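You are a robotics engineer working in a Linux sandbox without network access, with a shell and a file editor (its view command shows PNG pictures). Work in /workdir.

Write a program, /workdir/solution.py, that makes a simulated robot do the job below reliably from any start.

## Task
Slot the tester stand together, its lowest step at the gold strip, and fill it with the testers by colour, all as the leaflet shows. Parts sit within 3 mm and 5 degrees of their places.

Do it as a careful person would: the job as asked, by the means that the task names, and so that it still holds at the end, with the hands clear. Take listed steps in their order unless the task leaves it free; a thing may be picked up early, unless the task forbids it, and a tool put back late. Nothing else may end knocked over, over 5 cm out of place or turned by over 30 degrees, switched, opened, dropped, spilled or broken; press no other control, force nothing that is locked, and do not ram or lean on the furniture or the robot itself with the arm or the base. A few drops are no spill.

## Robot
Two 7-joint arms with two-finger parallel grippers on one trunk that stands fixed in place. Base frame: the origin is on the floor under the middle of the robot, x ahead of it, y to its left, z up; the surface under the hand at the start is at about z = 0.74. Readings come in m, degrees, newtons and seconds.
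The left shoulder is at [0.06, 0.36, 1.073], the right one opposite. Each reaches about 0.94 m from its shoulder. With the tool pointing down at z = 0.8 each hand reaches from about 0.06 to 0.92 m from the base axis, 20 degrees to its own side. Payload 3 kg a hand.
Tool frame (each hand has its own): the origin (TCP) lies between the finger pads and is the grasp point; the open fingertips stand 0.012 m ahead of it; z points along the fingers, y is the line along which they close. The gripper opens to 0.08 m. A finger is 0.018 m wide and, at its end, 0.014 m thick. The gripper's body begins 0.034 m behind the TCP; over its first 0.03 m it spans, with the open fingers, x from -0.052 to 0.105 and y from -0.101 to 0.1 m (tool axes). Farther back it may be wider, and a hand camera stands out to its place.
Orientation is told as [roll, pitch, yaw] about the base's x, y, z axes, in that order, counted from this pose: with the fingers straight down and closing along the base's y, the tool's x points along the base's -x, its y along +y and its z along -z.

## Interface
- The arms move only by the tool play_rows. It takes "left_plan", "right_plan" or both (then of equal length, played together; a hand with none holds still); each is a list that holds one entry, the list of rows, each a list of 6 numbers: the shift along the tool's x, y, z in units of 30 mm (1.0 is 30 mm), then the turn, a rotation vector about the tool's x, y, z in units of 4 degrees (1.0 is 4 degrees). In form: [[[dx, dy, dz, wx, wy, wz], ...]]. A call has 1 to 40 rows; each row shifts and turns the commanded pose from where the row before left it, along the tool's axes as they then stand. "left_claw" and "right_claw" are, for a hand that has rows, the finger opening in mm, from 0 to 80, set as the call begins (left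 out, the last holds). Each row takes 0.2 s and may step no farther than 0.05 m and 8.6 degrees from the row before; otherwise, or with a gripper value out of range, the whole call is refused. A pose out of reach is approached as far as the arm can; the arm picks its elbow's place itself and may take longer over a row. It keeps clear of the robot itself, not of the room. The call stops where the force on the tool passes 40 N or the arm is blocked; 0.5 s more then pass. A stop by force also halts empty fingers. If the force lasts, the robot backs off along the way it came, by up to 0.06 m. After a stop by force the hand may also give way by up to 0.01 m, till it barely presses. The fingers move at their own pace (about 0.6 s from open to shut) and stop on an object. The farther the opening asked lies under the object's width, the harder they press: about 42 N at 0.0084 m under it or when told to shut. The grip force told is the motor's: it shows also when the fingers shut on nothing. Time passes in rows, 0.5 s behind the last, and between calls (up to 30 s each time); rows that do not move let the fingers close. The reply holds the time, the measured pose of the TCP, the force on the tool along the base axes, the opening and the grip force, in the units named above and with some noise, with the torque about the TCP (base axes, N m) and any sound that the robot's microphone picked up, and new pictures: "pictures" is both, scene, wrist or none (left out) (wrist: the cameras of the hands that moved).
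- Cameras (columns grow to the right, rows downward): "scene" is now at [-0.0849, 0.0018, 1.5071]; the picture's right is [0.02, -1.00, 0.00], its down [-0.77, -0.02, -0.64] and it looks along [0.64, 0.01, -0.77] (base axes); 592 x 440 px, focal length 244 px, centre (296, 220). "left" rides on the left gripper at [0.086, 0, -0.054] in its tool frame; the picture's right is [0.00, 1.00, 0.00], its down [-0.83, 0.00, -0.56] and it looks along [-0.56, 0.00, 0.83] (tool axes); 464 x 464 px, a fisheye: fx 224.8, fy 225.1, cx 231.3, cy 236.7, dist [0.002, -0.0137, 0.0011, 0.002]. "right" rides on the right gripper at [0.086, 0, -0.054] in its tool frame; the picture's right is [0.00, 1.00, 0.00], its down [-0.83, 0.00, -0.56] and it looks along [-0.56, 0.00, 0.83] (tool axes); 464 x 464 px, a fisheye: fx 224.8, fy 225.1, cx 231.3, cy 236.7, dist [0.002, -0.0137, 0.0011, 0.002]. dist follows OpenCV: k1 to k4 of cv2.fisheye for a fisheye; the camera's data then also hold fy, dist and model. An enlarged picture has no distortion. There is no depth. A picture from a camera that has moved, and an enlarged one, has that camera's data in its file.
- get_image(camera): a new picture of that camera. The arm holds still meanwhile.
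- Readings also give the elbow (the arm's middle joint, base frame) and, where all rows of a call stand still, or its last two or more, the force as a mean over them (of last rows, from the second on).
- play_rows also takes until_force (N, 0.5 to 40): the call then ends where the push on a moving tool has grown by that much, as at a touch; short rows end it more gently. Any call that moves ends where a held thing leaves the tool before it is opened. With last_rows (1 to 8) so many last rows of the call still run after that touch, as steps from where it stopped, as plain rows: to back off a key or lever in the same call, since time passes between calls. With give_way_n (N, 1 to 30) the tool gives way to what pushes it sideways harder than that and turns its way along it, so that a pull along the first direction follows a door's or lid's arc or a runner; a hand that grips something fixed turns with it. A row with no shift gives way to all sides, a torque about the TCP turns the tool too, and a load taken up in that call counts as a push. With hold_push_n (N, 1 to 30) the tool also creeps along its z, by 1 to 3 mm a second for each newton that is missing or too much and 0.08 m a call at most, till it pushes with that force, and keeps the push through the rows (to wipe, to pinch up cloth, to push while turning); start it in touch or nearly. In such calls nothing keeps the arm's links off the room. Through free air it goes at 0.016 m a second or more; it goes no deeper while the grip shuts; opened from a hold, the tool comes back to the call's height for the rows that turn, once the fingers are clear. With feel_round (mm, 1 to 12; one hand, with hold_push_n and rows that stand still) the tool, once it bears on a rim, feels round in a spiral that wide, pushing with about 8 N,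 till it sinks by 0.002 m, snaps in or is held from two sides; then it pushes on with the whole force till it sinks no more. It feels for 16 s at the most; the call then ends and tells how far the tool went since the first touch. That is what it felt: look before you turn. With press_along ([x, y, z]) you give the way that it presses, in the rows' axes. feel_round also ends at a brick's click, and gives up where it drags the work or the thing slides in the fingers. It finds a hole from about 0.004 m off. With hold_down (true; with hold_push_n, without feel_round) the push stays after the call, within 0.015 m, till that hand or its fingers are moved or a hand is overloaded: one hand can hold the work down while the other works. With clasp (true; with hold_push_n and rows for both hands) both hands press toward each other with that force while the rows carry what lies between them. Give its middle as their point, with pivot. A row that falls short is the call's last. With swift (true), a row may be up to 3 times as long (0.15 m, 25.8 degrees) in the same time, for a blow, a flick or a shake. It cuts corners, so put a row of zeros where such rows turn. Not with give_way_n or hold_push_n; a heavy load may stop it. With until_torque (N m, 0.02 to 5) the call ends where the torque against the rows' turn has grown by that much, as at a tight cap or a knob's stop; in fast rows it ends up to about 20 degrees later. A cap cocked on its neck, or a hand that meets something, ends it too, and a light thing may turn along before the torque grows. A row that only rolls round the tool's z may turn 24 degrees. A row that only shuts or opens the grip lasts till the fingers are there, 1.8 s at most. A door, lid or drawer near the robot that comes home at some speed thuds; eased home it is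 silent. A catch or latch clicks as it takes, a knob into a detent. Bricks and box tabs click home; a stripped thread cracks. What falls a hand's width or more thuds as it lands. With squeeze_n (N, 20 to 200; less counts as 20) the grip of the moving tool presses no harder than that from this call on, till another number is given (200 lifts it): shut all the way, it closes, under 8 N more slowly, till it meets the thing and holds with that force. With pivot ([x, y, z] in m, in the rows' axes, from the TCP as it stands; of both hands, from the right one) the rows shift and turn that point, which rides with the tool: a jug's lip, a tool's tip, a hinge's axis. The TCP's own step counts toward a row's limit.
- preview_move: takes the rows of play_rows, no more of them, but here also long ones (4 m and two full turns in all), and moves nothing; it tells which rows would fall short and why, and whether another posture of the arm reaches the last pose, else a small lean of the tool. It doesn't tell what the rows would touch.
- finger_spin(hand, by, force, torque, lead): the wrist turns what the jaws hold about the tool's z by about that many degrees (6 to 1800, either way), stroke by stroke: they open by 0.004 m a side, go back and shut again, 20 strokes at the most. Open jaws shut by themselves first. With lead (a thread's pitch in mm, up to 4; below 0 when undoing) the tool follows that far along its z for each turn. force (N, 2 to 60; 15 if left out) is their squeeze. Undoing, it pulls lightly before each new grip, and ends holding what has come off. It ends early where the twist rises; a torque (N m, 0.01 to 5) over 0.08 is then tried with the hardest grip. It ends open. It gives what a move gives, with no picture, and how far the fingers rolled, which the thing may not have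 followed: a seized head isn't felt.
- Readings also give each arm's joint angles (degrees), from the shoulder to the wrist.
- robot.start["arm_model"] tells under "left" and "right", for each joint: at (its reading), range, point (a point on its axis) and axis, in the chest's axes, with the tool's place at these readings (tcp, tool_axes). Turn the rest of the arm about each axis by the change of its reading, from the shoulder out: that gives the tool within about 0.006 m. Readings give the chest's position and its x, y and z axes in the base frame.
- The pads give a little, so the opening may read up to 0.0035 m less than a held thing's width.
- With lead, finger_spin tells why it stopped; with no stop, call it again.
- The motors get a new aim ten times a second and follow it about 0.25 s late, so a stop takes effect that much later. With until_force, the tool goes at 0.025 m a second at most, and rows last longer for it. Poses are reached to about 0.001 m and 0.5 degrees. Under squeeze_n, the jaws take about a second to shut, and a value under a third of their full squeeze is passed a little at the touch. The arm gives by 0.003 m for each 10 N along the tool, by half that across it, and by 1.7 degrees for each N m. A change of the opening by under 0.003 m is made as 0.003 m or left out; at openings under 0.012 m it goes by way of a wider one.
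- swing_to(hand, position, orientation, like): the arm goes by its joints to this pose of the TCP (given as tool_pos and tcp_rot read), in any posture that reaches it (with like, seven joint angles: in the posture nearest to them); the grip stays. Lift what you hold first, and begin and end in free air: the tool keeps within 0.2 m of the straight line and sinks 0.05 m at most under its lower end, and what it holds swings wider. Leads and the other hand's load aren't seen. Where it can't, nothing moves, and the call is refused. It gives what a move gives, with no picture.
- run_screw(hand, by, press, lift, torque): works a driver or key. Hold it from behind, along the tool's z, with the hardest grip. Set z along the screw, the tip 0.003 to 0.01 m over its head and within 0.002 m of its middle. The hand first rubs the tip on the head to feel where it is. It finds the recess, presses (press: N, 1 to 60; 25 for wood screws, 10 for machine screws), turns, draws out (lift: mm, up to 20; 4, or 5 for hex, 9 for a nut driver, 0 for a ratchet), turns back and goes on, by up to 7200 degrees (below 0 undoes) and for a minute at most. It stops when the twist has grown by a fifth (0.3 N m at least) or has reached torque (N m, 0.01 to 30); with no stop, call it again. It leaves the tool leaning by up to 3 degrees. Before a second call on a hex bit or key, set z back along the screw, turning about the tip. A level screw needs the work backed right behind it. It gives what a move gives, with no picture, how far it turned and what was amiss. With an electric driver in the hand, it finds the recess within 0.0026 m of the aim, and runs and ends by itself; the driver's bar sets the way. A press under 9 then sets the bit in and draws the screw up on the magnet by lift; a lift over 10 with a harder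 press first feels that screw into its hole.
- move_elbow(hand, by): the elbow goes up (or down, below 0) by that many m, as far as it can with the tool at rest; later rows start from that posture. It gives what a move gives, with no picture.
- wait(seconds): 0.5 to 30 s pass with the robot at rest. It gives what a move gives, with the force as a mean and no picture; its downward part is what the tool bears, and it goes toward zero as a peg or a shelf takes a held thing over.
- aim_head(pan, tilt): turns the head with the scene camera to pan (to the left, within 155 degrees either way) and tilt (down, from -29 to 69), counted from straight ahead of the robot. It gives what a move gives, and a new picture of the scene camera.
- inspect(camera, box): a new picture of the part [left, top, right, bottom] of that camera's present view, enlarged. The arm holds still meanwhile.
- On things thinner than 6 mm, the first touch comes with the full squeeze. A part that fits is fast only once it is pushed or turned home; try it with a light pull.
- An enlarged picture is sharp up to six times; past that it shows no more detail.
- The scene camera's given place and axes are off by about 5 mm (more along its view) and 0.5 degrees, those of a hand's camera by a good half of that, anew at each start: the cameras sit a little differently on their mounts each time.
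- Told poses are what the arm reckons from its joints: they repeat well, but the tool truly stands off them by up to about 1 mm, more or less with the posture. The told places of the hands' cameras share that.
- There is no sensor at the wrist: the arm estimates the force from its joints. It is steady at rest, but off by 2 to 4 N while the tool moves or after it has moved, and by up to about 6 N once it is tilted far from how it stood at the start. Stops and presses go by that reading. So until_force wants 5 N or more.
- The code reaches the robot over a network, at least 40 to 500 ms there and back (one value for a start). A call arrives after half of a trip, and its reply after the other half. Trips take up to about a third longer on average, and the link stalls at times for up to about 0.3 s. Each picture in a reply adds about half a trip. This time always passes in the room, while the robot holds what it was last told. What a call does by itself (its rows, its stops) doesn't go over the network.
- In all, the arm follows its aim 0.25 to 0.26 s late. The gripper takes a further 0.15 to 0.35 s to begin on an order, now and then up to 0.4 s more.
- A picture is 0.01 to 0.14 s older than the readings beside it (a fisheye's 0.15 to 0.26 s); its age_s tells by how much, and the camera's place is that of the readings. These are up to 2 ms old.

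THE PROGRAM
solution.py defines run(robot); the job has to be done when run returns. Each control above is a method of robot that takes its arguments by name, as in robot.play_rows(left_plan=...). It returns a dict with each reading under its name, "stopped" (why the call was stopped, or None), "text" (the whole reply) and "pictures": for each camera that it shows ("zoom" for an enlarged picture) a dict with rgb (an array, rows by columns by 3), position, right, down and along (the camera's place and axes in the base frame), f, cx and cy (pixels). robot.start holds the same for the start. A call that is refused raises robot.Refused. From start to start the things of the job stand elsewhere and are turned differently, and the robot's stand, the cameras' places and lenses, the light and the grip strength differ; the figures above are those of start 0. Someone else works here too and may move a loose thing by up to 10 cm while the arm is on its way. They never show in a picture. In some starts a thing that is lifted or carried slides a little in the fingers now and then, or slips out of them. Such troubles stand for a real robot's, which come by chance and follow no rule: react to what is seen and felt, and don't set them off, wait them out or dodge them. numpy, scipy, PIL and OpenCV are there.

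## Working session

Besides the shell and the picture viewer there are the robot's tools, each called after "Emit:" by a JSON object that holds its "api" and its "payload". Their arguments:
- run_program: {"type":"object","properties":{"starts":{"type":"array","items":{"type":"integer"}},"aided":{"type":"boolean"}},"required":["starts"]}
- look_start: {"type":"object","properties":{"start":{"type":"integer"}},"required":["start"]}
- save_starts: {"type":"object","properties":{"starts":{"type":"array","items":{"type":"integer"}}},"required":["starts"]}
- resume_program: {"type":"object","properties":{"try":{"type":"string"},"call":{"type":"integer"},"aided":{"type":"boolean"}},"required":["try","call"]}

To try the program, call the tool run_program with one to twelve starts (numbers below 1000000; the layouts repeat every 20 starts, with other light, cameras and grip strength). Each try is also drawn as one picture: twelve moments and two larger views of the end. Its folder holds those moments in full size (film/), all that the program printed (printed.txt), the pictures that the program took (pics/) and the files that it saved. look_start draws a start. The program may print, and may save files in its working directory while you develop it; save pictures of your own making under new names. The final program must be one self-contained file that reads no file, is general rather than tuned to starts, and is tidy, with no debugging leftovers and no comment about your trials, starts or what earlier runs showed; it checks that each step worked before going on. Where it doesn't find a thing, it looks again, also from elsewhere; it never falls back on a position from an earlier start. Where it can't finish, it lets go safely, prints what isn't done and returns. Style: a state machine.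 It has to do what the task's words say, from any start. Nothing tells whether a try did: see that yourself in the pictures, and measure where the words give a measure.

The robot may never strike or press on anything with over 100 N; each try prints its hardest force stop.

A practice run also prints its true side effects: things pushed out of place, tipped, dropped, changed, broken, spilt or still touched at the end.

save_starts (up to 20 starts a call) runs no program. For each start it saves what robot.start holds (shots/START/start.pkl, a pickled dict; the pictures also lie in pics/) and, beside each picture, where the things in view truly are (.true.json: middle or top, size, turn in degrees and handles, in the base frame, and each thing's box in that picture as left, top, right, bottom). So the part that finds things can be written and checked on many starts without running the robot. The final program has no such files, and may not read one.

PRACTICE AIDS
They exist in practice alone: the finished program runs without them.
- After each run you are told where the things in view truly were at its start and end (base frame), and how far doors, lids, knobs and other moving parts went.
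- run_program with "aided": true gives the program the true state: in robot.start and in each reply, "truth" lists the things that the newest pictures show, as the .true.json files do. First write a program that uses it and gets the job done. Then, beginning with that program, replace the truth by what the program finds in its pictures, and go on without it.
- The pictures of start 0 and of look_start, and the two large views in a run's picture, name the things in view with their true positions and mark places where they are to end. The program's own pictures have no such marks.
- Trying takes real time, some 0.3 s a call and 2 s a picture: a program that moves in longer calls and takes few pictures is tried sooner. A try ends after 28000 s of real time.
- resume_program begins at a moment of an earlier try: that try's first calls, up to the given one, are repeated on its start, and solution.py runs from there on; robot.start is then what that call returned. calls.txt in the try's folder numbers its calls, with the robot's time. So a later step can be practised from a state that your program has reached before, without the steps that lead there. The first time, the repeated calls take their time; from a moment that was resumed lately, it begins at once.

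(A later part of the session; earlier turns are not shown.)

```bash
cd /workdir; cat src/20_vision.py src/30_kinematics.py; cat dev/log.py; cat dev/lg.sh dev/resume.sh
```

```text
# ---------------------------------------------------------------------------------------------------
# Pictures
# ---------------------------------------------------------------------------------------------------

TABLE_RGB = np.array([116, 140, 165], np.float32) / 255
# Hue, saturation and brightness of each material, once a picture is balanced on the table's blue.
COLOURS = {
    "table": (210, 0.30, 0.60), "shade": (212, 0.30, 0.38), "wood": (39, 0.40, 0.68), "walnut": (23, 0.37, 0.32),
    "rack": (31, 0.48, 0.42), "sign": (110, 0.18, 0.20), "white": (60, 0.04, 0.80), "grey": (60, 0.04, 0.50),
    "yellow": (45, 0.69, 0.72), "green": (112, 0.32, 0.58), "pink": (340, 0.29, 0.72), "purple": (264, 0.44, 0.52),
    "teal": (178, 0.55, 0.52), "black": (220, 0.06, 0.21), "brown": (17, 0.52, 0.33), "red": (2, 0.63, 0.50),
    "orange": (28, 0.70, 0.72), "blue": (228, 0.55, 0.48),
}


def sample(image, pixels):
    """The image's values at an array of pixels with three axes; 0 outside."""
    pixels = np.clip(pixels, -1e4, 1e4).astype(np.float32)
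    return cv2.remap(image, pixels[..., 0], pixels[..., 1], cv2.INTER_LINEAR)


class View:
    """A picture, with the pose of its camera and the solids of the hand that carries it."""

    def __init__(self, picture, correction=np.eye(4), hand=()):
        self.rgb = np.asarray(picture["rgb"], np.float32) / 255
        axes = np.array([picture["right"], picture["down"], picture["along"]], float).T
        self.told = frame(np.array(picture["position"]) * 1000, Rotation.from_matrix(axes).as_matrix())
        self.pose = self.told @ correction
        self.focal = np.array([picture["f"], picture.get("fy", picture["f"])], float)
        self.centre = np.array([picture["cx"], picture["cy"]], float)
        self.distortion = picture["dist"] if picture.get("model") == "fisheye" else None
        self.size = np.array(self.rgb.shape[1::-1])
        self.hand = list(hand)

    @property
    def eye(self):
        return self.pose[:3, 3]

    def project(self, points):
        """Pixels of points that are given in the camera's axes."""
        if self.distortion is None:
            return self.centre + self.focal * points[..., :2] / np.maximum(points[..., 2:], 1e-3)
        radius = np.maximum(np.hypot(points[..., 0], points[..., 1]), 1e-9)
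        angle = np.minimum(np.arctan2(radius, points[..., 2]), 1.5)
        bent = angle * (1 + sum(k * angle ** (2 * i + 2) for i, k in enumerate(self.distortion)))
        return self.centre + self.focal * points[..., :2] * (bent / radius)[..., None]

    def pixels(self, points):
        return self.project(apply(inverse(self.pose), points))

    def contains(self, pixels, margin=3):
        inside = ((pixels > margin) & (pixels < self.size - 1 - margin)).all(-1)
        if self.distortion is not None:
            inside &= np.linalg.norm(pixels - self.centre, axis=-1) < self.size[0] / 2 + 14 - margin
        return inside

    def shows(self, points, blockers):
        """Which of the points are in sight."""
        seen = sample(self.free, self.pixels(points)[None])[0] > 0.99
        for solid in blockers:
            seen &= ~solid.hides(self.eye, points + unit(self.eye - points), grow=-0.2)
        return seen

    def share(self, materials):
        return sum(self.materials[name] for name in materials) * self.free

    @cached_property
    def free(self):
        """1 where the picture shows the room, 0 where it shows the hand or nothing."""
        mask = self.contains(grid(*map(np.arange, self.size)), 0).reshape(self.size).T.astype(np.uint8).copy()
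        for solid in self.hand:
            points = solid.skin(8)
            for piece in np.array_split(points[np.argsort(self.pixels(points)[:, 0])], 1 + len(points) // 150):
                cv2.fillConvexPoly(mask, cv2.convexHull(self.pixels(piece).round().astype(np.int32)), 0)
        return cv2.erode(mask, np.ones((7, 7), np.uint8)).astype(np.float32)

    @cached_property
    def gradient(self):
        """The change of each colour along x and y, as a share of the brightness round about."""
        smooth, level = (cv2.GaussianBlur(self.rgb, (0, 0), blur) for blur in (0.8, 6))
        return [cv2.Sobel(smooth, cv2.CV_32F, dx, 1 - dx, scale=1 / 8) / (level + 0.12) for dx in (1, 0)]

    @cached_property
    def balanced(self):
        """The picture scaled so that the table has its own blue."""
        pixels = self.pixels(grid(np.arange(300, 800, 8), np.arange(-550, 550, 8), [TABLE_Z]))[None]
        seen = sample(self.rgb, pixels)[sample(self.free, pixels) > 0.99]
        blueness = (seen[:, 2] - seen[:, 0]) / (seen.sum(1) + 0.1)
        if len(seen) < 30:
            return self.rgb
        table = seen[blueness > np.percentile(blueness, 90) - 0.045]
        return cv2.GaussianBlur(self.rgb, (0, 0), 0.6) * TABLE_RGB / np.median(table, 0)

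    @cached_property
    def materials(self):
        """For each material, how likely each pixel shows it."""
        hue, saturation, brightness = cv2.split(cv2.cvtColor(self.balanced.astype(np.float32), cv2.COLOR_RGB2HSV))
        hue, brightness = np.radians(hue), np.log(brightness + 0.04)
        likely = {}
        for name, (h, s, v) in COLOURS.items():
            off_hue = 2 * saturation * s * (1 - np.cos(hue - np.float32(np.radians(h)))) / 0.055 ** 2
            off_rest = ((saturation - s) / (0.05 + 0.1 * s)) ** 2 + ((brightness - np.float32(np.log(v + 0.04))) / 0.24) ** 2
            likely[name] = (1 + (off_hue + off_rest) / 8) ** -5
        total = sum(likely.values()) + 0.002
        return {name: (value / total).astype(np.float32) for name, value in likely.items()}


# ---------------------------------------------------------------------------------------------------
# Measuring things, by their edges
# ---------------------------------------------------------------------------------------------------

@dataclass
class Fit:
    pose: np.ndarray
    quality: float  # the share of the expected edges that the pictures show
    count: int      # how many edge samples were expected
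    shown: float = 1.0  # their share of those that would show if nothing hid them

    def beats(self, other):
        """Whether this fit is clearly the better one."""
        return self.quality > other.quality + 0.1 and self.quality * self.count > 1.15 * other.quality * other.count


def edge_profiles(view, pixels, normals, reach):
    """The strength (0 to 1) of edges found across each expected edge, and their exact offsets."""
    offsets = np.arange(-reach - 1, reach + 2)
    line = pixels[:, None] + offsets[:, None] * normals[:, None]
    tangents = normals[:, ::-1] * (1, -1)
    gx, gy = (sum(sample(part, line + along * tangents[:, None]) for along in (-1.5, 0, 1.5)) / 3 for part in view.gradient)
    across, along = (np.linalg.norm(gx * way[:, :1, None] + gy * way[:, 1:, None], axis=-1) for way in (normals, tangents))
    before, here, after = across[:, :-2], across[:, 1:-1], across[:, 2:]
    clean = np.maximum(here - 1.5 * along[:, 1:-1], 0) ** 2
    strength = clean / (clean + 0.025 ** 2) * (here > before) * (here >= after) * view.contains(line[:, 1:-1])
    return strength, offsets[1:-1] + 0.5 * (after - before) / np.maximum(2 * here - before - after, 1e-9)


def gather_edges(shape, views, placing, guess, spread, blockers):
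    """For the shape's edges in sight: how they move with each unknown, and the edges found near them."""
    found = []
    for view in views:
        to_camera = placing(guess, view)
        points, tangents = shape.edges(inverse(to_camera)[:3, 3])
        pixels = view.project(apply(to_camera, points))
        ways = view.project(apply(to_camera, points + 0.1 * tangents)) - pixels
        lengths = np.linalg.norm(ways, axis=1)
        seen = view.contains(pixels) & (lengths * np.linalg.norm(apply(to_camera, points), axis=1) > 0.02 * view.focal[0])
        in_room = apply(view.pose @ to_camera, points)
        for solid in list(blockers) + view.hand:
            seen &= ~solid.hides(view.eye, in_room + 1.0 * unit(view.eye - in_room), grow=-0.2)
        if seen.any():
            points, pixels, normals = points[seen], pixels[seen], unit(ways[seen, ::-1] * (1, -1))
            slopes = [((view.project(apply(placing(guess + 0.01 * step, view), points)) - pixels) * normals).sum(1) * 100
                      for step in np.eye(len(guess))]
            found.append((view, pixels, normals, np.array(slopes).T))
    if not found:
        return None
    slopes = np.concatenate([item[3] for item in found])
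    reach = int(np.clip(2.2 * np.percentile(np.linalg.norm(slopes * spread, axis=1), 85), 5, 60))
    profiles = [edge_profiles(view, pixels, normals, reach) for view, pixels, normals, _ in found]
    return slopes, np.concatenate([p[0] for p in profiles]), np.concatenate([p[1] for p in profiles])


def best_jump(slopes, strength, spread, guess, prior):
    """The change of the unknowns that lays most expected edges on found ones, by narrowing random trials."""
    random = np.random.default_rng(0)
    chosen = random.permutation(len(slopes))[:450]
    slopes, strength, reach = slopes[chosen], strength[chosen].astype(np.float32), strength.shape[1] // 2
    width = max(1.0, 0.2 * np.median(np.linalg.norm(slopes * spread, axis=1)))
    seeds, scatter = np.zeros((1, len(spread))), spread
    for _ in range(5):
        trials = seeds[random.integers(len(seeds), size=2500)] + random.normal(size=(2500, len(spread))) * scatter
        trials = np.concatenate([seeds, trials])
        padded = np.pad(strength, ((0, 0), (int(3 * width) + 2,) * 2))
        near = np.max([np.roll(padded, k, 1) * np.exp(-0.5 * (k / width) ** 2)
                       for k in range(-int(2.5 * width), int(2.5 * width) + 1)], 0)
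        columns = np.clip((trials @ slopes.T + reach + int(3 * width) + 2.5).astype(int), 0, near.shape[1] - 1)
        scores = near[np.arange(len(slopes)), columns].mean(1) - 0.002 * (((guess + trials) / prior) ** 2).sum(1)
        seeds = trials[np.argsort(-scores)[:25]]
        scatter, width = scatter * 0.45, max(0.9, width * 0.7)
    return seeds[0]


def fit_edges(shape, views, placing, prior, blockers=(), jumps=2):
    """Fit unknowns, expected near 0 within prior, where placing(unknowns, view) puts the shape in a camera."""
    prior = np.maximum(np.array(prior, float), 1e-4)
    guess = np.zeros(len(prior))
    for share in [1, 0.4, 0.4][:jumps] + [0, 0]:
        edges = gather_edges(shape, views, placing, guess, prior * share, blockers)
        if edges is None or len(edges[0]) < 12:
            return guess, 0.0, 0
        slopes, strength, offsets = edges
        change = best_jump(slopes, strength, prior * share, guess, prior) if share else np.zeros(len(prior))
        for width in (1.5, 1.0, 0.8, 0.7, 0.7):
            misses = offsets - (slopes @ change)[:, None]
            match = strength * np.exp(-0.5 * (misses / width) ** 2)
            weights, misses = match.max(1), misses[np.arange(len(match)), match.argmax(1)]
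            weighted = slopes.T * weights * min(1, 400 / len(weights))  # samples along an edge err alike
            change += np.linalg.solve(weighted @ slopes + np.diag(prior ** -2.0),
                                      weighted @ misses - (guess + change) / prior ** 2)
        guess, matched = guess + change, (np.abs(misses) < 1.0) & (weights > 0.15)
    telling = slopes[:, :2] ** 2 + 1e-9  # a shape that is off along one way still matches the edges that run that way
    return guess, float(min(matched.mean(), 0.2 + (matched @ telling / telling.sum(0)).min())), len(matched)


def fit_pose(shape, views, pose, prior, blockers=(), pivot=np.eye(4), jumps=2):
    """Measure a thing expected at pose; prior tells how far it may be off along and about the pivot's axes."""
    def placed(change):
        return pose @ pivot @ nudge(change) @ inverse(pivot)

    change, quality, count = fit_edges(shape, views, lambda change, view: inverse(view.pose) @ placed(change),
                                       prior, blockers, jumps)
    unhidden = max(len(shape.edges(apply(inverse(placed(change)), view.eye))[0]) for view in views)
    return Fit(placed(change), quality, count, count / max(unhidden, 1))


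def fit_camera(shots, plinth, camera_prior, play, blockers):
    """Correct a camera by its shots of the plinth, each a list of views from one place; the plinth may be off by play.

    Sets the views right, and gives the camera's correction and the plinth's fit.
    """
    def placing(change, view):
        return inverse(view.told @ nudge(change[:6])) @ plinth @ nudge(change[6:])

    def misses(change):
        return np.r_[np.ravel([apply(placing(change, shot[0]), corners) - there for shot, there in zip(shots, seen)]),
                     change / prior]

    prior = np.array([*camera_prior, play, play, 0.5, 1e-3, 1e-3, play / 4])
    corners, views = slab(-135, 135, -112, 112, 0, 200), sum(shots, [])
    seen = [apply(inverse(shot[0].pose) @ fit_pose(PLINTH, shot, plinth, (10, 10, 5, 0.4, 0.4, 1.5), blockers, jumps=3).pose,
                  corners) for shot in shots]
    rough = least_squares(misses, np.zeros(12), x_scale=prior).x
    fine, quality, count = fit_edges(PLINTH, views, lambda change, view: placing(rough + change, view), prior, blockers, jumps=0)
    change = rough + fine
    for view in views:
        view.pose = view.told @ nudge(change[:6])
    return nudge(change[:6]), Fit(plinth @ nudge(change[6:] * (1, 1, 0, 0, 0, 1)), quality, count)

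# ---------------------------------------------------------------------------------------------------
# The hand and the arm as geometry
# ---------------------------------------------------------------------------------------------------

DOWN = turn(y=180)  # the tool with its fingers straight down, closing along y, its camera toward -x
PALM = [box(-18, 18, -101, 101, -105, -34), box(-52, -18, -17, 17, -81, -45)]
CAMERA_AND_WRIST = [box(75, 110, -13, 13, -81, -47), box(18, 85, -13, 13, -102, -72), cylinder(90, -150, -108)]


def fingers(opening):
    return [box(-9, 9, side * opening / 2, side * (opening / 2 + thickness), *span)
            for side in (-1, 1) for thickness, span in ((14.5, (-12, 12)), (21, (-22, -12)), (26, (-34, -22)))]


@cache
def hand_skin(opening):
    return np.concatenate([solid.skin(7) for solid in fingers(opening)] + [solid.skin(12) for solid in PALM + CAMERA_AND_WRIST])


def tool_pose(position, yaw=0.0, lean=0.0):
    """The tool pointing down, turned by yaw, with the hand leaning toward its camera's side."""
    return shift(*position) @ turn(z=yaw) @ turn(y=-lean) @ DOWN


class Chain:
    """An arm's joints; works on many postures at once."""
    LIMB_RADIUS = 68

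    def __init__(self, model, chest):
        self.rest = np.array(model["at"], float)
        self.axes = unit(model["axis"]) @ chest[:3, :3].T
        self.points = apply(chest, np.array(model["point"]) * 1000)
        self.low, self.high = np.array(model["range"], float).T
        axes = Rotation.from_matrix(np.array(model["tool_axes"]).T).as_matrix()
        self.tool = chest @ frame(np.array(model["tcp"]) * 1000, axes)
        self.shoulder = self.points[0]
        self.upper_arm = box(-110, 110, -90, 90, -90, 340).moved(frame(self.shoulder))  # the room it takes up at rest

    def forward(self, joints):
        """The tool's poses, and each joint's axis and point."""
        pose = np.tile(np.eye(4), (len(joints), 1, 1))
        axes, points = [], []
        for axis, point, angle in zip(self.axes, self.points, np.radians(joints - self.rest).T):
            axes.append(pose[:, :3, :3] @ axis)
            points.append(pose[:, :3, :3] @ point + pose[:, :3, 3])
            step = np.tile(np.eye(4), (len(joints), 1, 1))
            step[:, :3, :3] = Rotation.from_rotvec(angle[:, None] * axis).as_matrix()
            step[:, :3, 3] = point - step[:, :3, :3] @ point
            pose = pose @ step
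        return pose @ self.tool, np.stack(axes, 1), np.stack(points, 1)

    def limbs(self, joints):
        """The middles of balls that fill the forearm and the wrist."""
        _, _, points = self.forward(joints)
        return points[:, 3, None] + (points[:, 4] - points[:, 3])[:, None] * np.linspace(0, 1, 7)[:, None]

    def first_guess(self, poses):
        """Elbow-up postures that face the poses, with the last joint turned to suit them."""
        offset = poses[:, :3, 3] - 200 * poses[:, :3, 2] - self.shoulder
        joints = np.tile([0.0, 25, 0, 95, 0, 60, 0], (len(poses), 1))
        joints[:, 0] = np.degrees(np.arctan2(offset[:, 1], offset[:, 0])) * np.sign(self.axes[0, 2])
        tools, axes, _ = self.forward(joints)
        across = np.cross(tools[:, :3, 1], poses[:, :3, 1])
        roll = np.degrees(np.arctan2((across * axes[:, 6]).sum(1), (tools[:, :3, 1] * poses[:, :3, 1]).sum(1)))
        middle = (self.low[6] + self.high[6]) / 2
        joints[:, 6] = (roll - middle + 180) % 360 - 180 + middle
        return joints

    def solve(self, poses, guess=None):
        """Postures for the poses, and for each the room (degrees) left to the joints' ends; below 0 if out of reach."""
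        poses = np.asarray(poses)
        joints = self.first_guess(poses) if guess is None else np.array(np.broadcast_to(guess, (len(poses), 7)))
        low = np.maximum(self.low, [-180, -180, -180, 30, -180, -180, -360])
        for step in range(30):
            tools, axes, points = self.forward(joints)
            twist = Rotation.from_matrix(poses[:, :3, :3] @ tools[:, :3, :3].transpose(0, 2, 1)).as_rotvec()
            error = np.c_[(poses[:, :3, 3] - tools[:, :3, 3]) / 300, twist]
            jacobian = np.concatenate([np.cross(axes, tools[:, None, :3, 3] - points) / 300, axes], 2)
            solver = jacobian @ np.linalg.inv(jacobian.transpose(0, 2, 1) @ jacobian + 0.002 * np.eye(6))
            crowding = np.maximum(low + 25 - joints, 0) - np.maximum(joints + 25 - self.high, 0)
            wish = np.radians(0.8 * crowding - joints * [0, 0, 0.25, 0, 0.05, 0, 0])[..., None] * (step < 24)
            change = wish + solver @ (error[..., None] - jacobian.transpose(0, 2, 1) @ wish)
            joints += np.clip(np.degrees(change[..., 0]), -20, 20)
        room = np.minimum(joints - low, self.high - joints).min(1)
        return joints, np.where(np.abs(error).max(1) < 0.003, room, -99.0)


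# ===================== DEV LOGGING (not part of the final program) =====================
import time as _time, pickle as _pickle, traceback as _tb
_log=open('log.txt','w'); _J=[None]; _n=[0]; _fits=[]; _calls=[0]
np.set_printoptions(precision=1,suppress=True,linewidth=200)
def L(*a):
    t=_J[0].link.reply['time_s'] if _J[0] else 0
    print('%5.1f #%d'%(t,_calls[0]),*a,file=_log,flush=True)
def _six(p): return np.r_[p[:3,3],yaw_of(p)]
_NAMES={id(v):k for k,v in list(globals().items()) if isinstance(v,Shape)}
_fit_pose=fit_pose
def fit_pose(shape,views,pose,prior,blockers=(),pivot=np.eye(4),jumps=2):
    f=_fit_pose(shape,views,pose,prior,blockers,pivot,jumps)
    if hasattr(views[0],'tag'):
      L('      fit',_NAMES.get(id(shape),'group%d'%len(shape.solids)),'pr',prior[0],'d',change_of(inverse(pose@pivot)@f.pose@pivot),'q %.2f'%f.quality,f.count,'%.1f'%f.shown)
      for v in views:
        if not hasattr(v,'ov'): v.ov=cv2.resize((v.rgb[...,::-1]*255).astype(np.uint8),None,fx=2,fy=2,interpolation=cv2.INTER_CUBIC)
        P,_=shape.edges(apply(inverse(f.pose),v.eye)); P=apply(f.pose,P); ok=np.ones(len(P),bool)
        for s in list(blockers)+v.hand: ok&=~s.hides(v.eye,P+unit(v.eye-P),-0.2)
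        for u in (v.pixels(P[ok])+0.5)*2-0.5:
            if 0<=u[0]<v.ov.shape[1]-1 and 0<=u[1]<v.ov.shape[0]-1: v.ov[int(u[1]+.5),int(u[0]+.5)]=(0,255,0) if f.quality>0.5 else (0,0,255)
        _dirty[v.tag]=v
    return f
_dirty={}
def _flush():
    for k,v in _dirty.items(): cv2.imwrite('ov_%03d.jpg'%k,v.ov,[1,88])
    _dirty.clear()
_look=Arm.look
def look(self,*a,**k):
    v=_look(self,*a,**k); v.tag=_calls[0]; L('   LOOK',self.side,v.tag); _snap(v); return v
Arm.look=look
def _snap(v):
    J=_J[0]; W=J.world
    st={'things':[(t.name,None if t.local is None else t.pose,getattr(t.parent,'name',getattr(t.parent,'side',None))) for t in W.things],
        'corr':{a.side:a.camera_correction for a in J.arms},'scene':J.scene_correction,'tools':{a.side:(a.pose,a.gap,a.joints) for a in J.arms},
        'truth':J.link.reply.get('truth')}
    _pickle.dump(st,open('st_%03d.pkl'%_calls[0],'wb'))
_call=Link.call
def call(self,control,**a):
    _flush(); _calls[0]+=1
    try: r=_call(self,control,**a)
    except Exception as e: L('   REFUSED',control,e); raise
    side=a.get('hand') or ('left' if 'left_plan' in a else 'right')
    if control!='aim_head':
        opt={k:v for k,v in a.items() if k in('until_force','hold_push_n','feel_round','left_claw','right_claw')}
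        extra=[l for l in r['text'].split('\n') if not l.startswith(('time_s','left_','right_','chest','head pan','stopped in')) and l.strip() and 'joints allow' not in l]
        L('   ',control[:5],side[0],len(a.get(side+'_plan',[[]])[0]),opt or '',np.array(r[side+'_tool_pos'])*1000,np.array(r[side+'_tcp_rot']),'F',np.array(r[side+'_contact_force']),'gap %.1f'%(r[side+'_finger_gap']*1000),('STOP '+r['stopped'].split('; the commanded')[0].split('): ')[-1][:90]) if r['stopped'] else '',' | '.join(extra)[:200])
    return r
Link.call=call
_close=Link.close_up
def close_up(self,camera,*a):
    _calls[0]+=1; v=_close(self,camera,*a)
    if len(a)>2: v.tag=_calls[0]; L('   SIDE',camera,v.tag,'f %.0f'%v.focal[0])
    return v
Link.close_up=close_up
_find=World.find
def find(self,thing,views,near=None):
    r=_find(self,thing,views,near)
    if thing.looks is not None: L('   find',thing.name,r,_six(thing.pose) if r else '','LYING' if r and thing.is_lying else '','near' if near is not None else '')
    return r
World.find=find
_slide=Job.slide_in
def slide_in(self,plan,goal):
    home=goal@inverse(plan.thing.local); _miss[0]=-1
    r=_slide(self,plan,goal); L('   SLIDE',plan.thing.name,plan.arm.side[0],r<=HOME_WITHIN,'end-home',plan.arm.pose[:3,3]-home[:3,3],'miss %.1f'%_miss[0],'fails',plan.thing.failures); return r
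_miss=[0]; _tmiss=Thing.height_over
def miss(self,a,b): _miss[0]=_tmiss(self,a,b); return _miss[0]
Thing.height_over=miss
_seated=World.measure_seated
def measure_seated(self,thing,views):
    r=_seated(self,thing,views); L('   SEATED',thing.name,'q %.2f'%r.quality,'h %.1f'%_tmiss(thing,r.pose,thing.pose)); return r
World.measure_seated=measure_seated
_hold=World.measure_hold
def measure_hold(self,thing,view,*a):
    g=thing.grasped; r=_hold(self,thing,view,*a)
    if thing.local is not None and thing.grasped is not g: L('   SLID',thing.name,change_of(thing.grasped@inverse(g)))
    if not r: L('   HOLD False',thing.name)
    return r
World.measure_hold=measure_hold
Job.slide_in=slide_in
def _pname(p): return getattr(p,'name',getattr(p,'side',None))
def _save(J):
    st={'things':{t.name:(t.local,_pname(t.parent),t.failures) for t in J.world.things},'corr':[a.camera_correction for a in J.arms],
        'aim':[a.aim for a in J.arms],'scene':J.scene_correction,'table':J.world.table,'workplace':J.workplace,'calls':_calls[0],
        'start':{k:J.link.robot.start[k] for k in('arm_model','chest position','chest axes')}}
    _pickle.dump(st,open('job_%03d.pkl'%_calls[0],'wb'))
def _restore(robot,st):
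    robot.start.update(st['start']); robot.start['pictures']=robot.aim_head(pan=0,tilt=50)['pictures']; st['table']=st['table'].reshape(-1,2); J=Job(robot); P={_pname(x):x for x in J.world.things+J.arms}; P[None]=None
    for n,(l,p,f) in st['things'].items(): P[n].local,P[n].parent,P[n].grasped,P[n].grip=l,P[p],l,(P[n].grips or [None])[0]
    for a,c,m in zip(J.arms,st['corr'],st['aim']): a.camera_correction,a.aim=c,m
    J.scene_correction,J.world.table,J.workplace=st['scene'],st['table'],st['workplace']; _calls[0]=st['calls']
    J.survey=J.choose; J.surveyed=True
    return J
def _wrap(name):
    f=getattr(Job,name)
    def g(self,*a,**k):
        p=self.plan; t=_time.process_time()
        L('STATE',name,*((p.thing.name,p.arm.side,'turn',p.turn,'grip',[i for i,x in enumerate(p.thing.grips) if x is p.grip],'seating',p.seating) if p and name in('take','put') else [getattr(x,'name','') for x in a[:1]]))
        if name=='choose': _save(self)
        r=f(self,*a,**k); _flush()
        if name=='survey': L('workplace',None if self.workplace is None else _six(self.workplace))
        return r
    setattr(Job,name,g)
_fc=fit_camera
def fit_camera(*a):
    c,f=_fc(*a); L('   camera',change_of(c),_six(f.pose),'q %.2f'%f.quality); return c,f
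for _s in ('recover','set_aside','look_for','report','survey','choose','take','put','check','hand_over','finish','failed','search','draw_plinth','review','relocate','lost','lay_down'):
    if hasattr(Job,_s): _wrap(_s)
def run(robot):
    _J[0]=_restore(robot,_pickle.loads(RESUME)) if 'RESUME' in globals() else Job(robot)
    if 'dev_setup' in globals(): dev_setup(_J[0])
    try: _J[0].run()
    except BaseException: L(_tb.format_exc()); raise
    finally: _flush()
#!/bin/bash
# lg.sh RUN START FROM TO [width]: the log between two calls
awk -v a=$3 -v b=$4 '{n=substr($2,2)+0} n>=a && n<=b' /workdir/runs/$1_start$2/log.txt | sed 's/stops so far: [0-9]*, the hardest at [0-9]* N//; s/  */ /g' | cut -c1-${5:-150}
#!/bin/bash
# usage: resume.sh runs/NNN_startS CALL [extra dev files]  -> builds a solution.py that goes on from that 'choose'
cd /workdir; python3 -c "import sys;print('RESUME=%r'%open('$1/job_%03d.pkl'%$2,'rb').read())" > tmp/resume_state.py; shift; shift; dev/build.sh dev/log.py tmp/resume_state.py "$@"
```

```bash
cd /workdir; ls runs/024_start146 runs/024_start146/film; dev/lg.sh 024 146 105 135 200; grep -n "pink" runs/024_start135/log.txt | cut -c1-220
```

```text
runs/024_start146:
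calls.txt
film
film.png
job_020.pkl
job_036.pkl
job_063.pkl
job_089.pkl
job_096.pkl
job_109.pkl
job_118.pkl
job_124.pkl
job_131.pkl
log.txt
ov_008.jpg
ov_010.jpg
ov_012.jpg
ov_016.jpg
ov_018.jpg
ov_020.jpg
ov_024.jpg
ov_036.jpg
ov_040.jpg
ov_047.jpg
ov_049.jpg
ov_052.jpg
ov_054.jpg
ov_057.jpg
ov_059.jpg
ov_061.jpg
ov_063.jpg
ov_066.jpg
ov_073.jpg
ov_075.jpg
ov_078.jpg
ov_080.jpg
ov_083.jpg
ov_085.jpg
ov_087.jpg
ov_089.jpg
ov_092.jpg
ov_099.jpg
ov_101.jpg
ov_103.jpg
ov_112.jpg
ov_124.jpg
ov_127.jpg
pics
printed.txt
solution.py
st_008.pkl
st_010.pkl
st_012.pkl
st_016.pkl
st_018.pkl
st_020.pkl
st_024.pkl
st_036.pkl
st_040.pkl
st_047.pkl
st_052.pkl
st_057.pkl
st_061.pkl
st_066.pkl
st_073.pkl
st_078.pkl
st_083.pkl
st_087.pkl
st_092.pkl
st_099.pkl
st_103.pkl
st_112.pkl
st_124.pkl
st_127.pkl

runs/024_start146/film:
00_0s.png
01_15s.png
02_42s.png
03_67s.png
04_84s.png
05_102s.png
06_121s.png
07_144s.png
08_162s.png
09_181s.png
10_218s.png
11_249s.png
189.3 #105 play_ l 1 {'until_force': 10} [ 471. 53.9 1046.8] [ -0.5 -20.1 -90. ] F [-1. -2.3 0.9] gap 24.0 
190.5 #106 play_ l 1 {'left_claw': 0.0} [ 470.6 53.8 1046.7] [ -0.1 -20.1 -90.1] F [-3.5 -1.9 -0.3] gap 5.7 
191.6 #107 play_ r 1 {'right_claw': 34.0} [ 469.6 -55. 1049.6] [ 0.2 -20.1 89.8] F [-0.7 -0.6 0.3] gap 33.8 
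192.8 #108 play_ r 3 [ 470.2 -90. 1143.3] [ 0.2 -20.1 89.7] F [ 0.7 0.4 -2.6] gap 33.8 
195.9 #109 swing r 0 [ 359.6 -599.8 1130.3] [ -0.2 -27.9 72.3] F [ 0.5 -0.1 -1.1] gap 33.8 
195.9 #109 STATE choose
195.9 #109 STATE take cross brace right turn 0 grip [0] seating True
198.9 #110 swing l 0 [ 360.3 600.4 1130.3] [ 0.1 -27.9 -42.2] F [ 0.5 -1.3 -0.9] gap 5.7 
202.6 #111 swing r 0 [ 555.3 -354. 859.7] [0.1 0.3 4.7] F [-0.4 -2.5 1.2] gap 33.8 
204.2 #112 play_ r 3 {'right_claw': 24.0} [ 555.1 -354.2 859.8] [ 0.1 -0.2 4.7] F [ 0. -2.2 1.5] gap 23.8 
204.2 #112 LOOK right 112
204.2 #112 fit group2 pr 5.0 d [ 0.3 0.3 0. 0. -0. -0. ] q 0.96 321 0.9
204.2 #112 fit DROPPER pr 5.0 d [ 0.5 -0. -0. -0. 0. 0. ] q 0.83 186 1.0
205.6 #113 play_ r 3 [ 555.2 -354.2 812.4] [0.1 0. 4.7] F [-0.9 -2.9 0.5] gap 23.8 
207.6 #114 play_ r 1 {'until_force': 10} [ 555.7 -354. 776.4] [0.1 0. 4.7] F [-0.6 -4. -1.5] gap 23.8 
208.9 #115 play_ r 1 {'right_claw': 0.0} [ 555.6 -353.9 776.3] [0.1 0.1 4.8] F [-1.1 -3.1 -1.6] gap 5.4 
210.1 #116 play_ r 3 [ 555.7 -354.1 801.4] [0.1 0. 4.7] F [-0.3 -1.5 -2.1] gap 5.4 
210.1 #116 STATE put cross brace right turn 0 grip [0] seating True
211.6 #117 play_ r 4 [ 555.6 -354. 975.7] [0.1 0.1 4.7] F [-0.5 -2.9 -1.9] gap 5.4 
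213.2 #118 swing r 0 [ 577.3 -334. 980.2] [ 0.2 0.3 20.4] F [ 0.9 -1.2 0.1] gap 0.0 STOP the held thing left the tool stopped (right hand): the held thing left the tool; the commanded pose is now the 
213.2 #118 STATE recover
213.2 #118 STATE failed cross brace
213.2 #118 STATE choose
213.2 #118 STATE search
213.2 #118 STATE look_for 
216.5 #119 swing r 0 [ 360.1 -600. 1130.1] [ -0.1 -28.1 72.1] F [ 0.3 -2.6 -1.7] gap 0.0 
221.7 #123 swing r 0 [ 423.3 -487.5 1005.7] [ 0. 10. -19.6] F [ 1.9 -2.3 0.6] gap 0.0 
222.7 #124 play_ r 2 [ 422.9 -487.7 1005.3] [ 0. 10. -19.5] F [ 1.7 -2.4 0.9] gap 0.0 
222.7 #124 LOOK right 124
222.7 #124 fit BRACE pr 8 d [-1.9 -3.3 -4.6 5.5 -1.3 -0.1] q 0.60 152 0.6
222.7 #124 STATE choose
222.7 #124 STATE choose
222.7 #124 STATE choose
222.7 #124 STATE choose
222.7 #124 STATE choose
222.7 #124 STATE choose
222.7 #124 STATE choose
222.7 #124 STATE choose
222.7 #124 STATE choose
222.7 #124 STATE choose
222.7 #124 STATE choose
222.7 #124 STATE choose
222.7 #124 STATE finish
222.7 #124 STATE lay_down
235.5 #125 swing r 0 [ 360.3 -599.9 1130. ] [ 0.1 -28. 71.9] F [ 0.6 0. -0.5] gap 0.0 
238.8 #126 swing l 0 [599. 376.1 905.3] [ 0.1 -19.7 -179.8] F [-1.5 -1.5 -0.6] gap 5.7 
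240.5 #127 play_ l 2 [599.9 375. 904.6] [ 0.1 -20.1 -179.8] F [-0.4 0.1 -0.2] gap 5.7 
240.5 #127 LOOK left 127
240.5 #127 fit SIGN pr 1.2 d [0.3 0.5 1.3 0.2 0.5 0.1] q 0.55 66 0.3
240.5 #127 fit SIGN pr 5 d [-0.1 0.5 -0.5 0.3 -0.6 0. ] q 0.62 75 0.4
240.5 #127 fit SIGN pr 5 d [ -3.9 0.6 -11.1 0.3 -0.8 0. ] q 0.78 78 0.4
240.5 #127 fit SIGN pr 10 d [ 0.2 0.5 0.1 0.3 -0.9 0. ] q 0.80 79 0.4
240.5 #127 SLID header sign [ 2.3 0. 5.8 0. -0.8 0. ]
241.9 #128 play_ l 3 [599.3 375.7 877.7] [ 0.1 -19. -179.9] F [-1.2 -0.1 -1. ] gap 5.7 
244.3 #129 play_ l 2 {'until_force': 9} [599.5 375.6 830.8] [ 0.1 -19.1 -179.9] F [ 0. 0.9 -0.1] gap 5.7 
245.8 #130 play_ l 1 {'left_claw': 14.0} [599.5 375.6 830.8] [ 0.1 -19.1 -179.9] F [-0.2 1.2 0.7] gap 13.8 
246.9 #131 play_ l 3 [599.4 376.3 885.7] [ 0.1 -19. -179.8] F [-2. -1.7 -1.3] gap 13.8 
246.9 #131 STATE choose
246.9 #131 STATE finish
249.2 #132 swing l 0 [ 359.8 599.4 1130.3] [ 0.2 -28. -72. ] F [-0.4 1.2 -0.6] gap 13.8 
249.2 #132 STATE report
42: 43.7 #20    find pink spray True [ 310.4 -147.7  740.     0. ]  
492:341.2 #206 STATE take pink spray right turn 180 grip [0] seating True
506:356.5 #213 STATE put pink spray right turn 180 grip [0] seating True
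529:368.5 #221    SLIDE pink spray r True end-home [-0.1  0.1  0.5] miss 0.5 fails 0
536:371.3 #223    SEATED pink spray q 0.85 h 2.2
```

```bash
cd /workdir; dev/lg.sh 024 135 206 245 200
```

```text
341.2 #206 SIDE left 206 f 1146
341.2 #206 fit group22 pr 3 d [ 0.7 0.1 -1.7 0.1 0. 0.2] q 0.71 898 1.0
341.2 #206 fit SIGN pr 1.5 d [-0.1 -0.3 0. -0.2 0. -0. ] q 0.83 408 1.6
341.2 #206 fit SIGN pr 3 d [ -0.1 -0.3 -18. -0.2 0. -0. ] q 0.83 408 1.6
341.2 #206 SEATED header sign q 0.83 h 0.1
341.2 #206 STATE choose
341.2 #206 STATE take pink spray right turn 180 grip [0] seating True
343.2 #207 play_ r 1 [ 444.4 8.6 1034.6] [ 0.1 -20.2 1.9] F [0.4 0. 0.4] gap 13.7 
348.9 #208 swing r 0 [ 310.5 -147.7 1034.7] [ -0.1 -19.8 179.9] F [ 1.4 0.5 -0.5] gap 13.7 
350.7 #209 play_ r 6 {'right_claw': 31.5} [ 310.7 -148. 860.2] [ -0.1 -19.8 179.9] F [ 0.4 -0.3 0.2] gap 31.6 
350.7 #209 LOOK right 209
350.7 #209 fit SPRAY pr 5.0 d [ 0.4 0.9 0. 0. -0. -0. ] q 0.75 162 1.0
350.7 #209 fit SPRAY pr 5.0 d [-0. -1.4 -0. 0. -0. 0. ] q 0.83 162 1.0
350.7 #209 fit SPRAY pr 5.0 d [-1.2 2.6 0. -0. -0. 0. ] q 0.65 162 1.0
350.7 #209 fit DROPPER pr 5.0 d [-0.6 1. -0. -0. 0. 0. ] q 0.63 142 0.8
350.7 #209 fit POT pr 5.0 d [ 1.1 0.5 -0. -0. 0. 0. ] q 0.88 112 1.0
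352.1 #210 play_ r 2 [ 310.7 -146.9 845.5] [ 0. -19.9 180. ] F [-0.7 0.6 1.3] gap 31.6 
354.1 #211 play_ r 1 {'until_force': 10} [ 311.3 -146.8 809. ] [ 0. -19.9 180. ] F [ 0.7 -0.3 1.3] gap 31.6 
355.3 #212 play_ r 1 {'right_claw': 0.0} [ 311. -146.9 809.7] [ 0. -19.9 180. ] F [ 0.9 -0.2 2.8] gap 18.3 
356.5 #213 play_ r 3 [ 310.4 -147.2 834.9] [ 0. -19.9 179.9] F [ 0.7 1.3 -2.1] gap 18.3 
356.5 #213 STATE put pink spray right turn 180 grip [0] seating True
358.0 #214 play_ r 4 [ 310.3 -147.2 984. ] [ 0. -19.9 179.9] F [ 0.1 0.3 -0.4] gap 18.3 
360.5 #215 swing r 0 [427.8 -35.6 984. ] [ 0. -19.9 92. ] F [-0.8 -0.1 -0.1] gap 18.3 
361.5 #216 play_ r 2 [427.7 -35.6 984.1] [ 0. -19.9 92.1] F [-0.8 -0.1 -0.1] gap 18.3 
361.5 #216 LOOK right 216
361.5 #216 fit group22 pr 5.0 d [ 0.4 -0.6 0. 0. 0. 0.1] q 0.77 1272 0.8
361.5 #216 fit SPRAY pr 1.2 d [ 0.7 0.3 -1.1 -0.3 -0.1 0.1] q 0.62 137 0.9
361.5 #216 fit SPRAY pr 5 d [-1.2 -0.3 -6.8 -0.3 -0.2 0.1] q 0.61 137 0.9
361.5 #216 fit SPRAY pr 5 d [ 5.6 0.1 1.2 -0.2 0.2 0.1] q 0.28 152 0.9
361.5 #216 fit SPRAY pr 10 d [-1.2 -0.3 -6.8 -0.4 -0.2 0.1] q 0.61 137 0.9
361.5 #216 fit group1 pr 1.2 d [-0.3 -0.1 0.4 -0. 0. -0.1] q 0.92 388 1.0
363.1 #217 play_ r 2 [428.2 -35.9 965.3] [ -0.3 -19.9 91.8] F [ 0.6 -0.1 1. ] gap 18.3 
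364.5 #218 play_ r 1 {'until_force': 9} [428.3 -35.1 945.5] [ -0.3 -19.9 91.8] F [ 1.7 -0.2 1.2] gap 18.3 
365.5 #219 play_ r 2 [428.3 -35.2 945.6] [ -0.3 -19.9 91.8] F [ 1.7 -0.1 1. ] gap 18.3 
365.5 #219 LOOK right 219
365.5 #219 fit group22 pr 5.0 d [ 0.1 -0. 0. 0. -0. 0.1] q 0.71 1136 0.7
365.5 #219 fit SPRAY pr 1.2 d [ 1.7 -0.1 -2. -0.3 -0.6 0.1] q 0.73 131 0.8
365.5 #219 fit SPRAY pr 5 d [ 0.1 -0.1 -7.9 -0.3 -1.1 0.1] q 0.71 132 0.8
365.5 #219 fit SPRAY pr 5 d [ 5.4 -0.1 1.6 -0.3 -0.4 0.1] q 0.32 126 0.8
365.5 #219 fit SPRAY pr 10 d [ 0.1 -0. -7.9 -0.2 -1.1 0.1] q 0.70 134 0.9
365.5 #219 fit group1 pr 1.2 d [-0.5 -0.2 0.7 -0. 0. -0.2] q 0.89 361 0.9
367.0 #220 play_ r 2 [427.4 -34.2 937. ] [ -0.3 -19.4 91.8] F [ 1.2 -0.4 0.5] gap 18.3 
368.5 #221 play_ r 1 {'until_force': 9} [427.7 -34.1 923.6] [ -0.3 -19.4 91.8] F [ 1.6 -0.3 1.3] gap 18.3 STOP the force on the tool changed by as much as was asked 
368.5 #221 SLIDE pink spray r True end-home [-0.1 0.1 0.5] miss 0.5 fails 0
369.7 #222 play_ r 1 {'right_claw': 26.5} [427.7 -34.1 923.6] [ -0.3 -19.4 91.8] F [ 1.6 -0.1 1.1] gap 26.1 
369.7 #222 STATE check
371.3 #223 play_ r 5 [427.1 -34.2 978.8] [ -0.3 -19.4 91.8] F [ 1.3 -0.5 0.1] gap 26.1 
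371.3 #223 LOOK right 223
371.3 #223 fit group22 pr 5.0 d [-0.1 0.3 0. 0. 0. -0. ] q 0.77 1214 0.8
371.3 #223 fit SPRAY pr 1.5 d [-0.7 0.1 2.2 -0.2 -1.2 -0. ] q 0.85 134 0.8
371.3 #223 SEATED pink spray q 0.85 h 2.2
371.3 #223 STATE choose
371.3 #223 STATE take purple spray left turn 315 grip [1] seating True
375.1 #224 swing r 0 [ 359.2 -600.2 1129.9] [ -0.2 -28. 72.2] F [1.8 0.1 0.7] gap 26.1 
378.2 #225 swing l 0 [ 582.9 256.9 1054.4] [ 4.2 0.1 -50.2] F [-0.4 -0.2 -1.7] gap 34.7 
378.2 #226 REFUSED swing_to it found no way there; nothing moved
382.1 #227 play_ l 17 [ 299. -240.2 992.3] [ 3.1 -25.6 -45.6] F [ 2. 0.2 -0.8] gap 34.7 left hand out of reach, approached as far as the arm can: row 16 (row 16: the arm would meet the other arm; shor
382.1 #227 STATE recover
382.1 #227 STATE failed purple spray
382.1 #227 STATE choose
382.1 #227 STATE take purple spray left turn 255 grip [1] seating True
382.1 #228 REFUSED swing_to it found no way there; nothing moved
383.2 #229 play_ l 12 [ 299.5 -240. 992.3] [ 3.1 -25.5 -45.6] F [ 1.7 0.2 -1.1] gap 34.7 left hand out of reach, approached as far as the arm can: row 1 (row 1: the arm would meet the other arm; short
383.2 #229 STATE recover
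383.2 #229 STATE failed purple spray
383.2 #229 STATE choose
383.2 #229 STATE take purple spray left turn 210 grip [1] seating True
388.0 #230 swing l 0 [ 240.7 -276.5 859.8] [ 0. -28. -150.1] F [ 1.7 1.9 -0.9] gap 34.7 
389.2 #231 play_ l 3 {'left_claw': 31.5} [ 241.2 -276.2 859.6] [ 0. -28. -150.] F [ 1.5 1.7 -0.6] gap 31.6 
389.2 #231 LOOK left 231
389.2 #231 fit SPRAY pr 5.0 d [ 1.2 2.4 0. 0. -0. 0. ] q 0.72 162 1.0
389.2 #231 fit DROPPER pr 5.0 d [ 4.1 1. -0. -0. 0. 0. ] q 0.68 41 0.2
389.2 #231 fit POT pr 5.0 d [ 0.9 -1.6 0. -0. 0. 0. ] q 0.64 112 1.0
390.4 #232 play_ l 2 [ 243. -274.1 845.9] [ 0. -28.1 -150. ] F [ 0.1 -0.3 0. ] gap 31.6 
392.4 #233 play_ l 1 {'until_force': 10} [ 242.1 -273.8 809.6] [ 0. -28.1 -150. ] F [ 1.4 -0.3 1.2] gap 31.6 
393.6 #234 play_ l 1 {'left_claw': 0.0} [ 242.8 -274. 811.8] [ 0. -28. -150.] F [ 1.1 -0.8 3.2] gap 18.3 
394.8 #235 play_ l 3 [ 242.6 -273.8 834.2] [ -0.1 -28. -150. ] F [ 0.5 -0.4 -2.1] gap 18.3 
394.8 #235 STATE put purple spray left turn 210 grip [1] seating True
396.8 #236 play_ l 6 [ 242.6 -273.4 1059.4] [ -0.1 -28. -150. ] F [ 0.8 -0.6 -1.7] gap 18.3 
400.1 #237 swing l 0 [ 478.6 -34.3 1060.1] [ 0. -27.9 104. ] F [-1.5 -0.5 -1.1] gap 18.3 
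401.1 #238 play_ l 2 [ 478.6 -34.5 1059.7] [ 0.1 -27.9 104. ] F [-1.3 0. -1.2] gap 18.3 
401.1 #238 LOOK left 238
401.1 #238 fit group22 pr 5.0 d [-0.1 1.1 0. -0. 0. 0.1] q 0.74 1015 0.6
401.1 #238 fit SPRAY pr 1.2 d [-0.2 1. -1. -0.2 -0. 0.1] q 0.70 135 0.9
401.1 #238 fit SPRAY pr 5 d [-2.9 1. -6.3 -0.2 -0.1 0.1] q 0.69 135 0.9
401.1 #238 fit SPRAY pr 5 d [ 1.2 1.2 0.9 -0. 2.4 0. ] q 0.26 151 1.0
401.1 #238 fit SPRAY pr 10 d [-2.9 1. -6.3 -0.2 -0.1 0.1] q 0.68 135 0.9
401.1 #238 fit group1 pr 1.2 d [-0. -0.1 0.3 -0. 0. -0.1] q 0.77 346 0.9
403.1 #239 play_ l 5 [478.6 -33.1 967.2] [ -0.5 -28. 104.2] F [ 0. -0.1 -0.2] gap 18.3 
404.5 #240 play_ l 1 {'until_force': 9} [478.9 -32.8 947.7] [ -0.5 -28. 104.3] F [-0.9 -0.3 0.4] gap 18.3 
405.5 #241 play_ l 2 [478.7 -32.7 947.1] [ -0.5 -28. 104.2] F [-0.4 -0.4 0. ] gap 18.3 
405.5 #241 LOOK left 241
405.5 #241 fit group22 pr 5.0 d [-0. -0.3 0. 0. -0. 0. ] q 0.73 882 0.6
405.5 #241 fit SPRAY pr 1.2 d [ 1.1 0.7 -1.9 -0.3 -0.5 0.1] q 0.68 136 0.9
405.5 #241 fit SPRAY pr 5 d [-1.2 0.7 -7.6 -0.3 -1.1 0.1] q 0.71 136 0.9
405.5 #241 fit SPRAY pr 5 d [ 3.8 0.4 -0.5 -0.7 0.9 0.4] q 0.29 122 0.8
405.5 #241 fit SPRAY pr 10 d [-1.1 0.7 -7.6 -0.3 -1.2 0.1] q 0.71 136 0.9
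405.5 #241 fit group1 pr 1.2 d [-0.1 -0.1 0.5 -0. -0. -0.2] q 0.90 310 0.8
407.1 #242 play_ l 2 [478.6 -31.8 939.4] [ -0.3 -27.5 104.2] F [-1.7 0.6 1.3] gap 18.3 
408.3 #243 play_ l 1 {'until_force': 9} [478.8 -32.1 925.7] [ -0.3 -27.5 104.2] F [-1.9 -0.2 6.3] gap 18.3 
408.3 #243 SLIDE purple spray l True end-home [ 0.4 -0.3 0.6] miss 0.6 fails 2
409.9 #244 play_ l 1 {'left_claw': 26.5} [478.8 -32.2 925.7] [ -0.3 -27.5 104.2] F [-1. 0. 0.8] gap 26.1 
409.9 #244 STATE check
411.5 #245 play_ l 5 [477.8 -31.4 977.7] [ -0.3 -27.5 104.2] F [-1.2 1.4 -0.9] gap 26.1 
411.5 #245 LOOK left 245
411.5 #245 fit group22 pr 5.0 d [-0.1 0.1 0. 0. -0. -0. ] q 0.76 898 0.6
411.5 #245 fit SPRAY pr 1.5 d [-1.2 -0.5 1. -0.1 0.5 -0. ] q 0.83 132 0.8
411.5 #245 fit SPRAY pr 3 d [-2.2 -0.5 -3. -0.1 1.3 -0. ] q 0.86 132 0.8
411.5 #245 SEATED purple spray q 0.83 h 1.0
411.5 #245 STATE choose
411.5 #245 STATE take teal spray right turn 105 grip [0] seating True
```

View /workdir/runs/024_start146/ov_124.jpg

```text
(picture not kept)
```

View /workdir/runs/024_start135/film.png

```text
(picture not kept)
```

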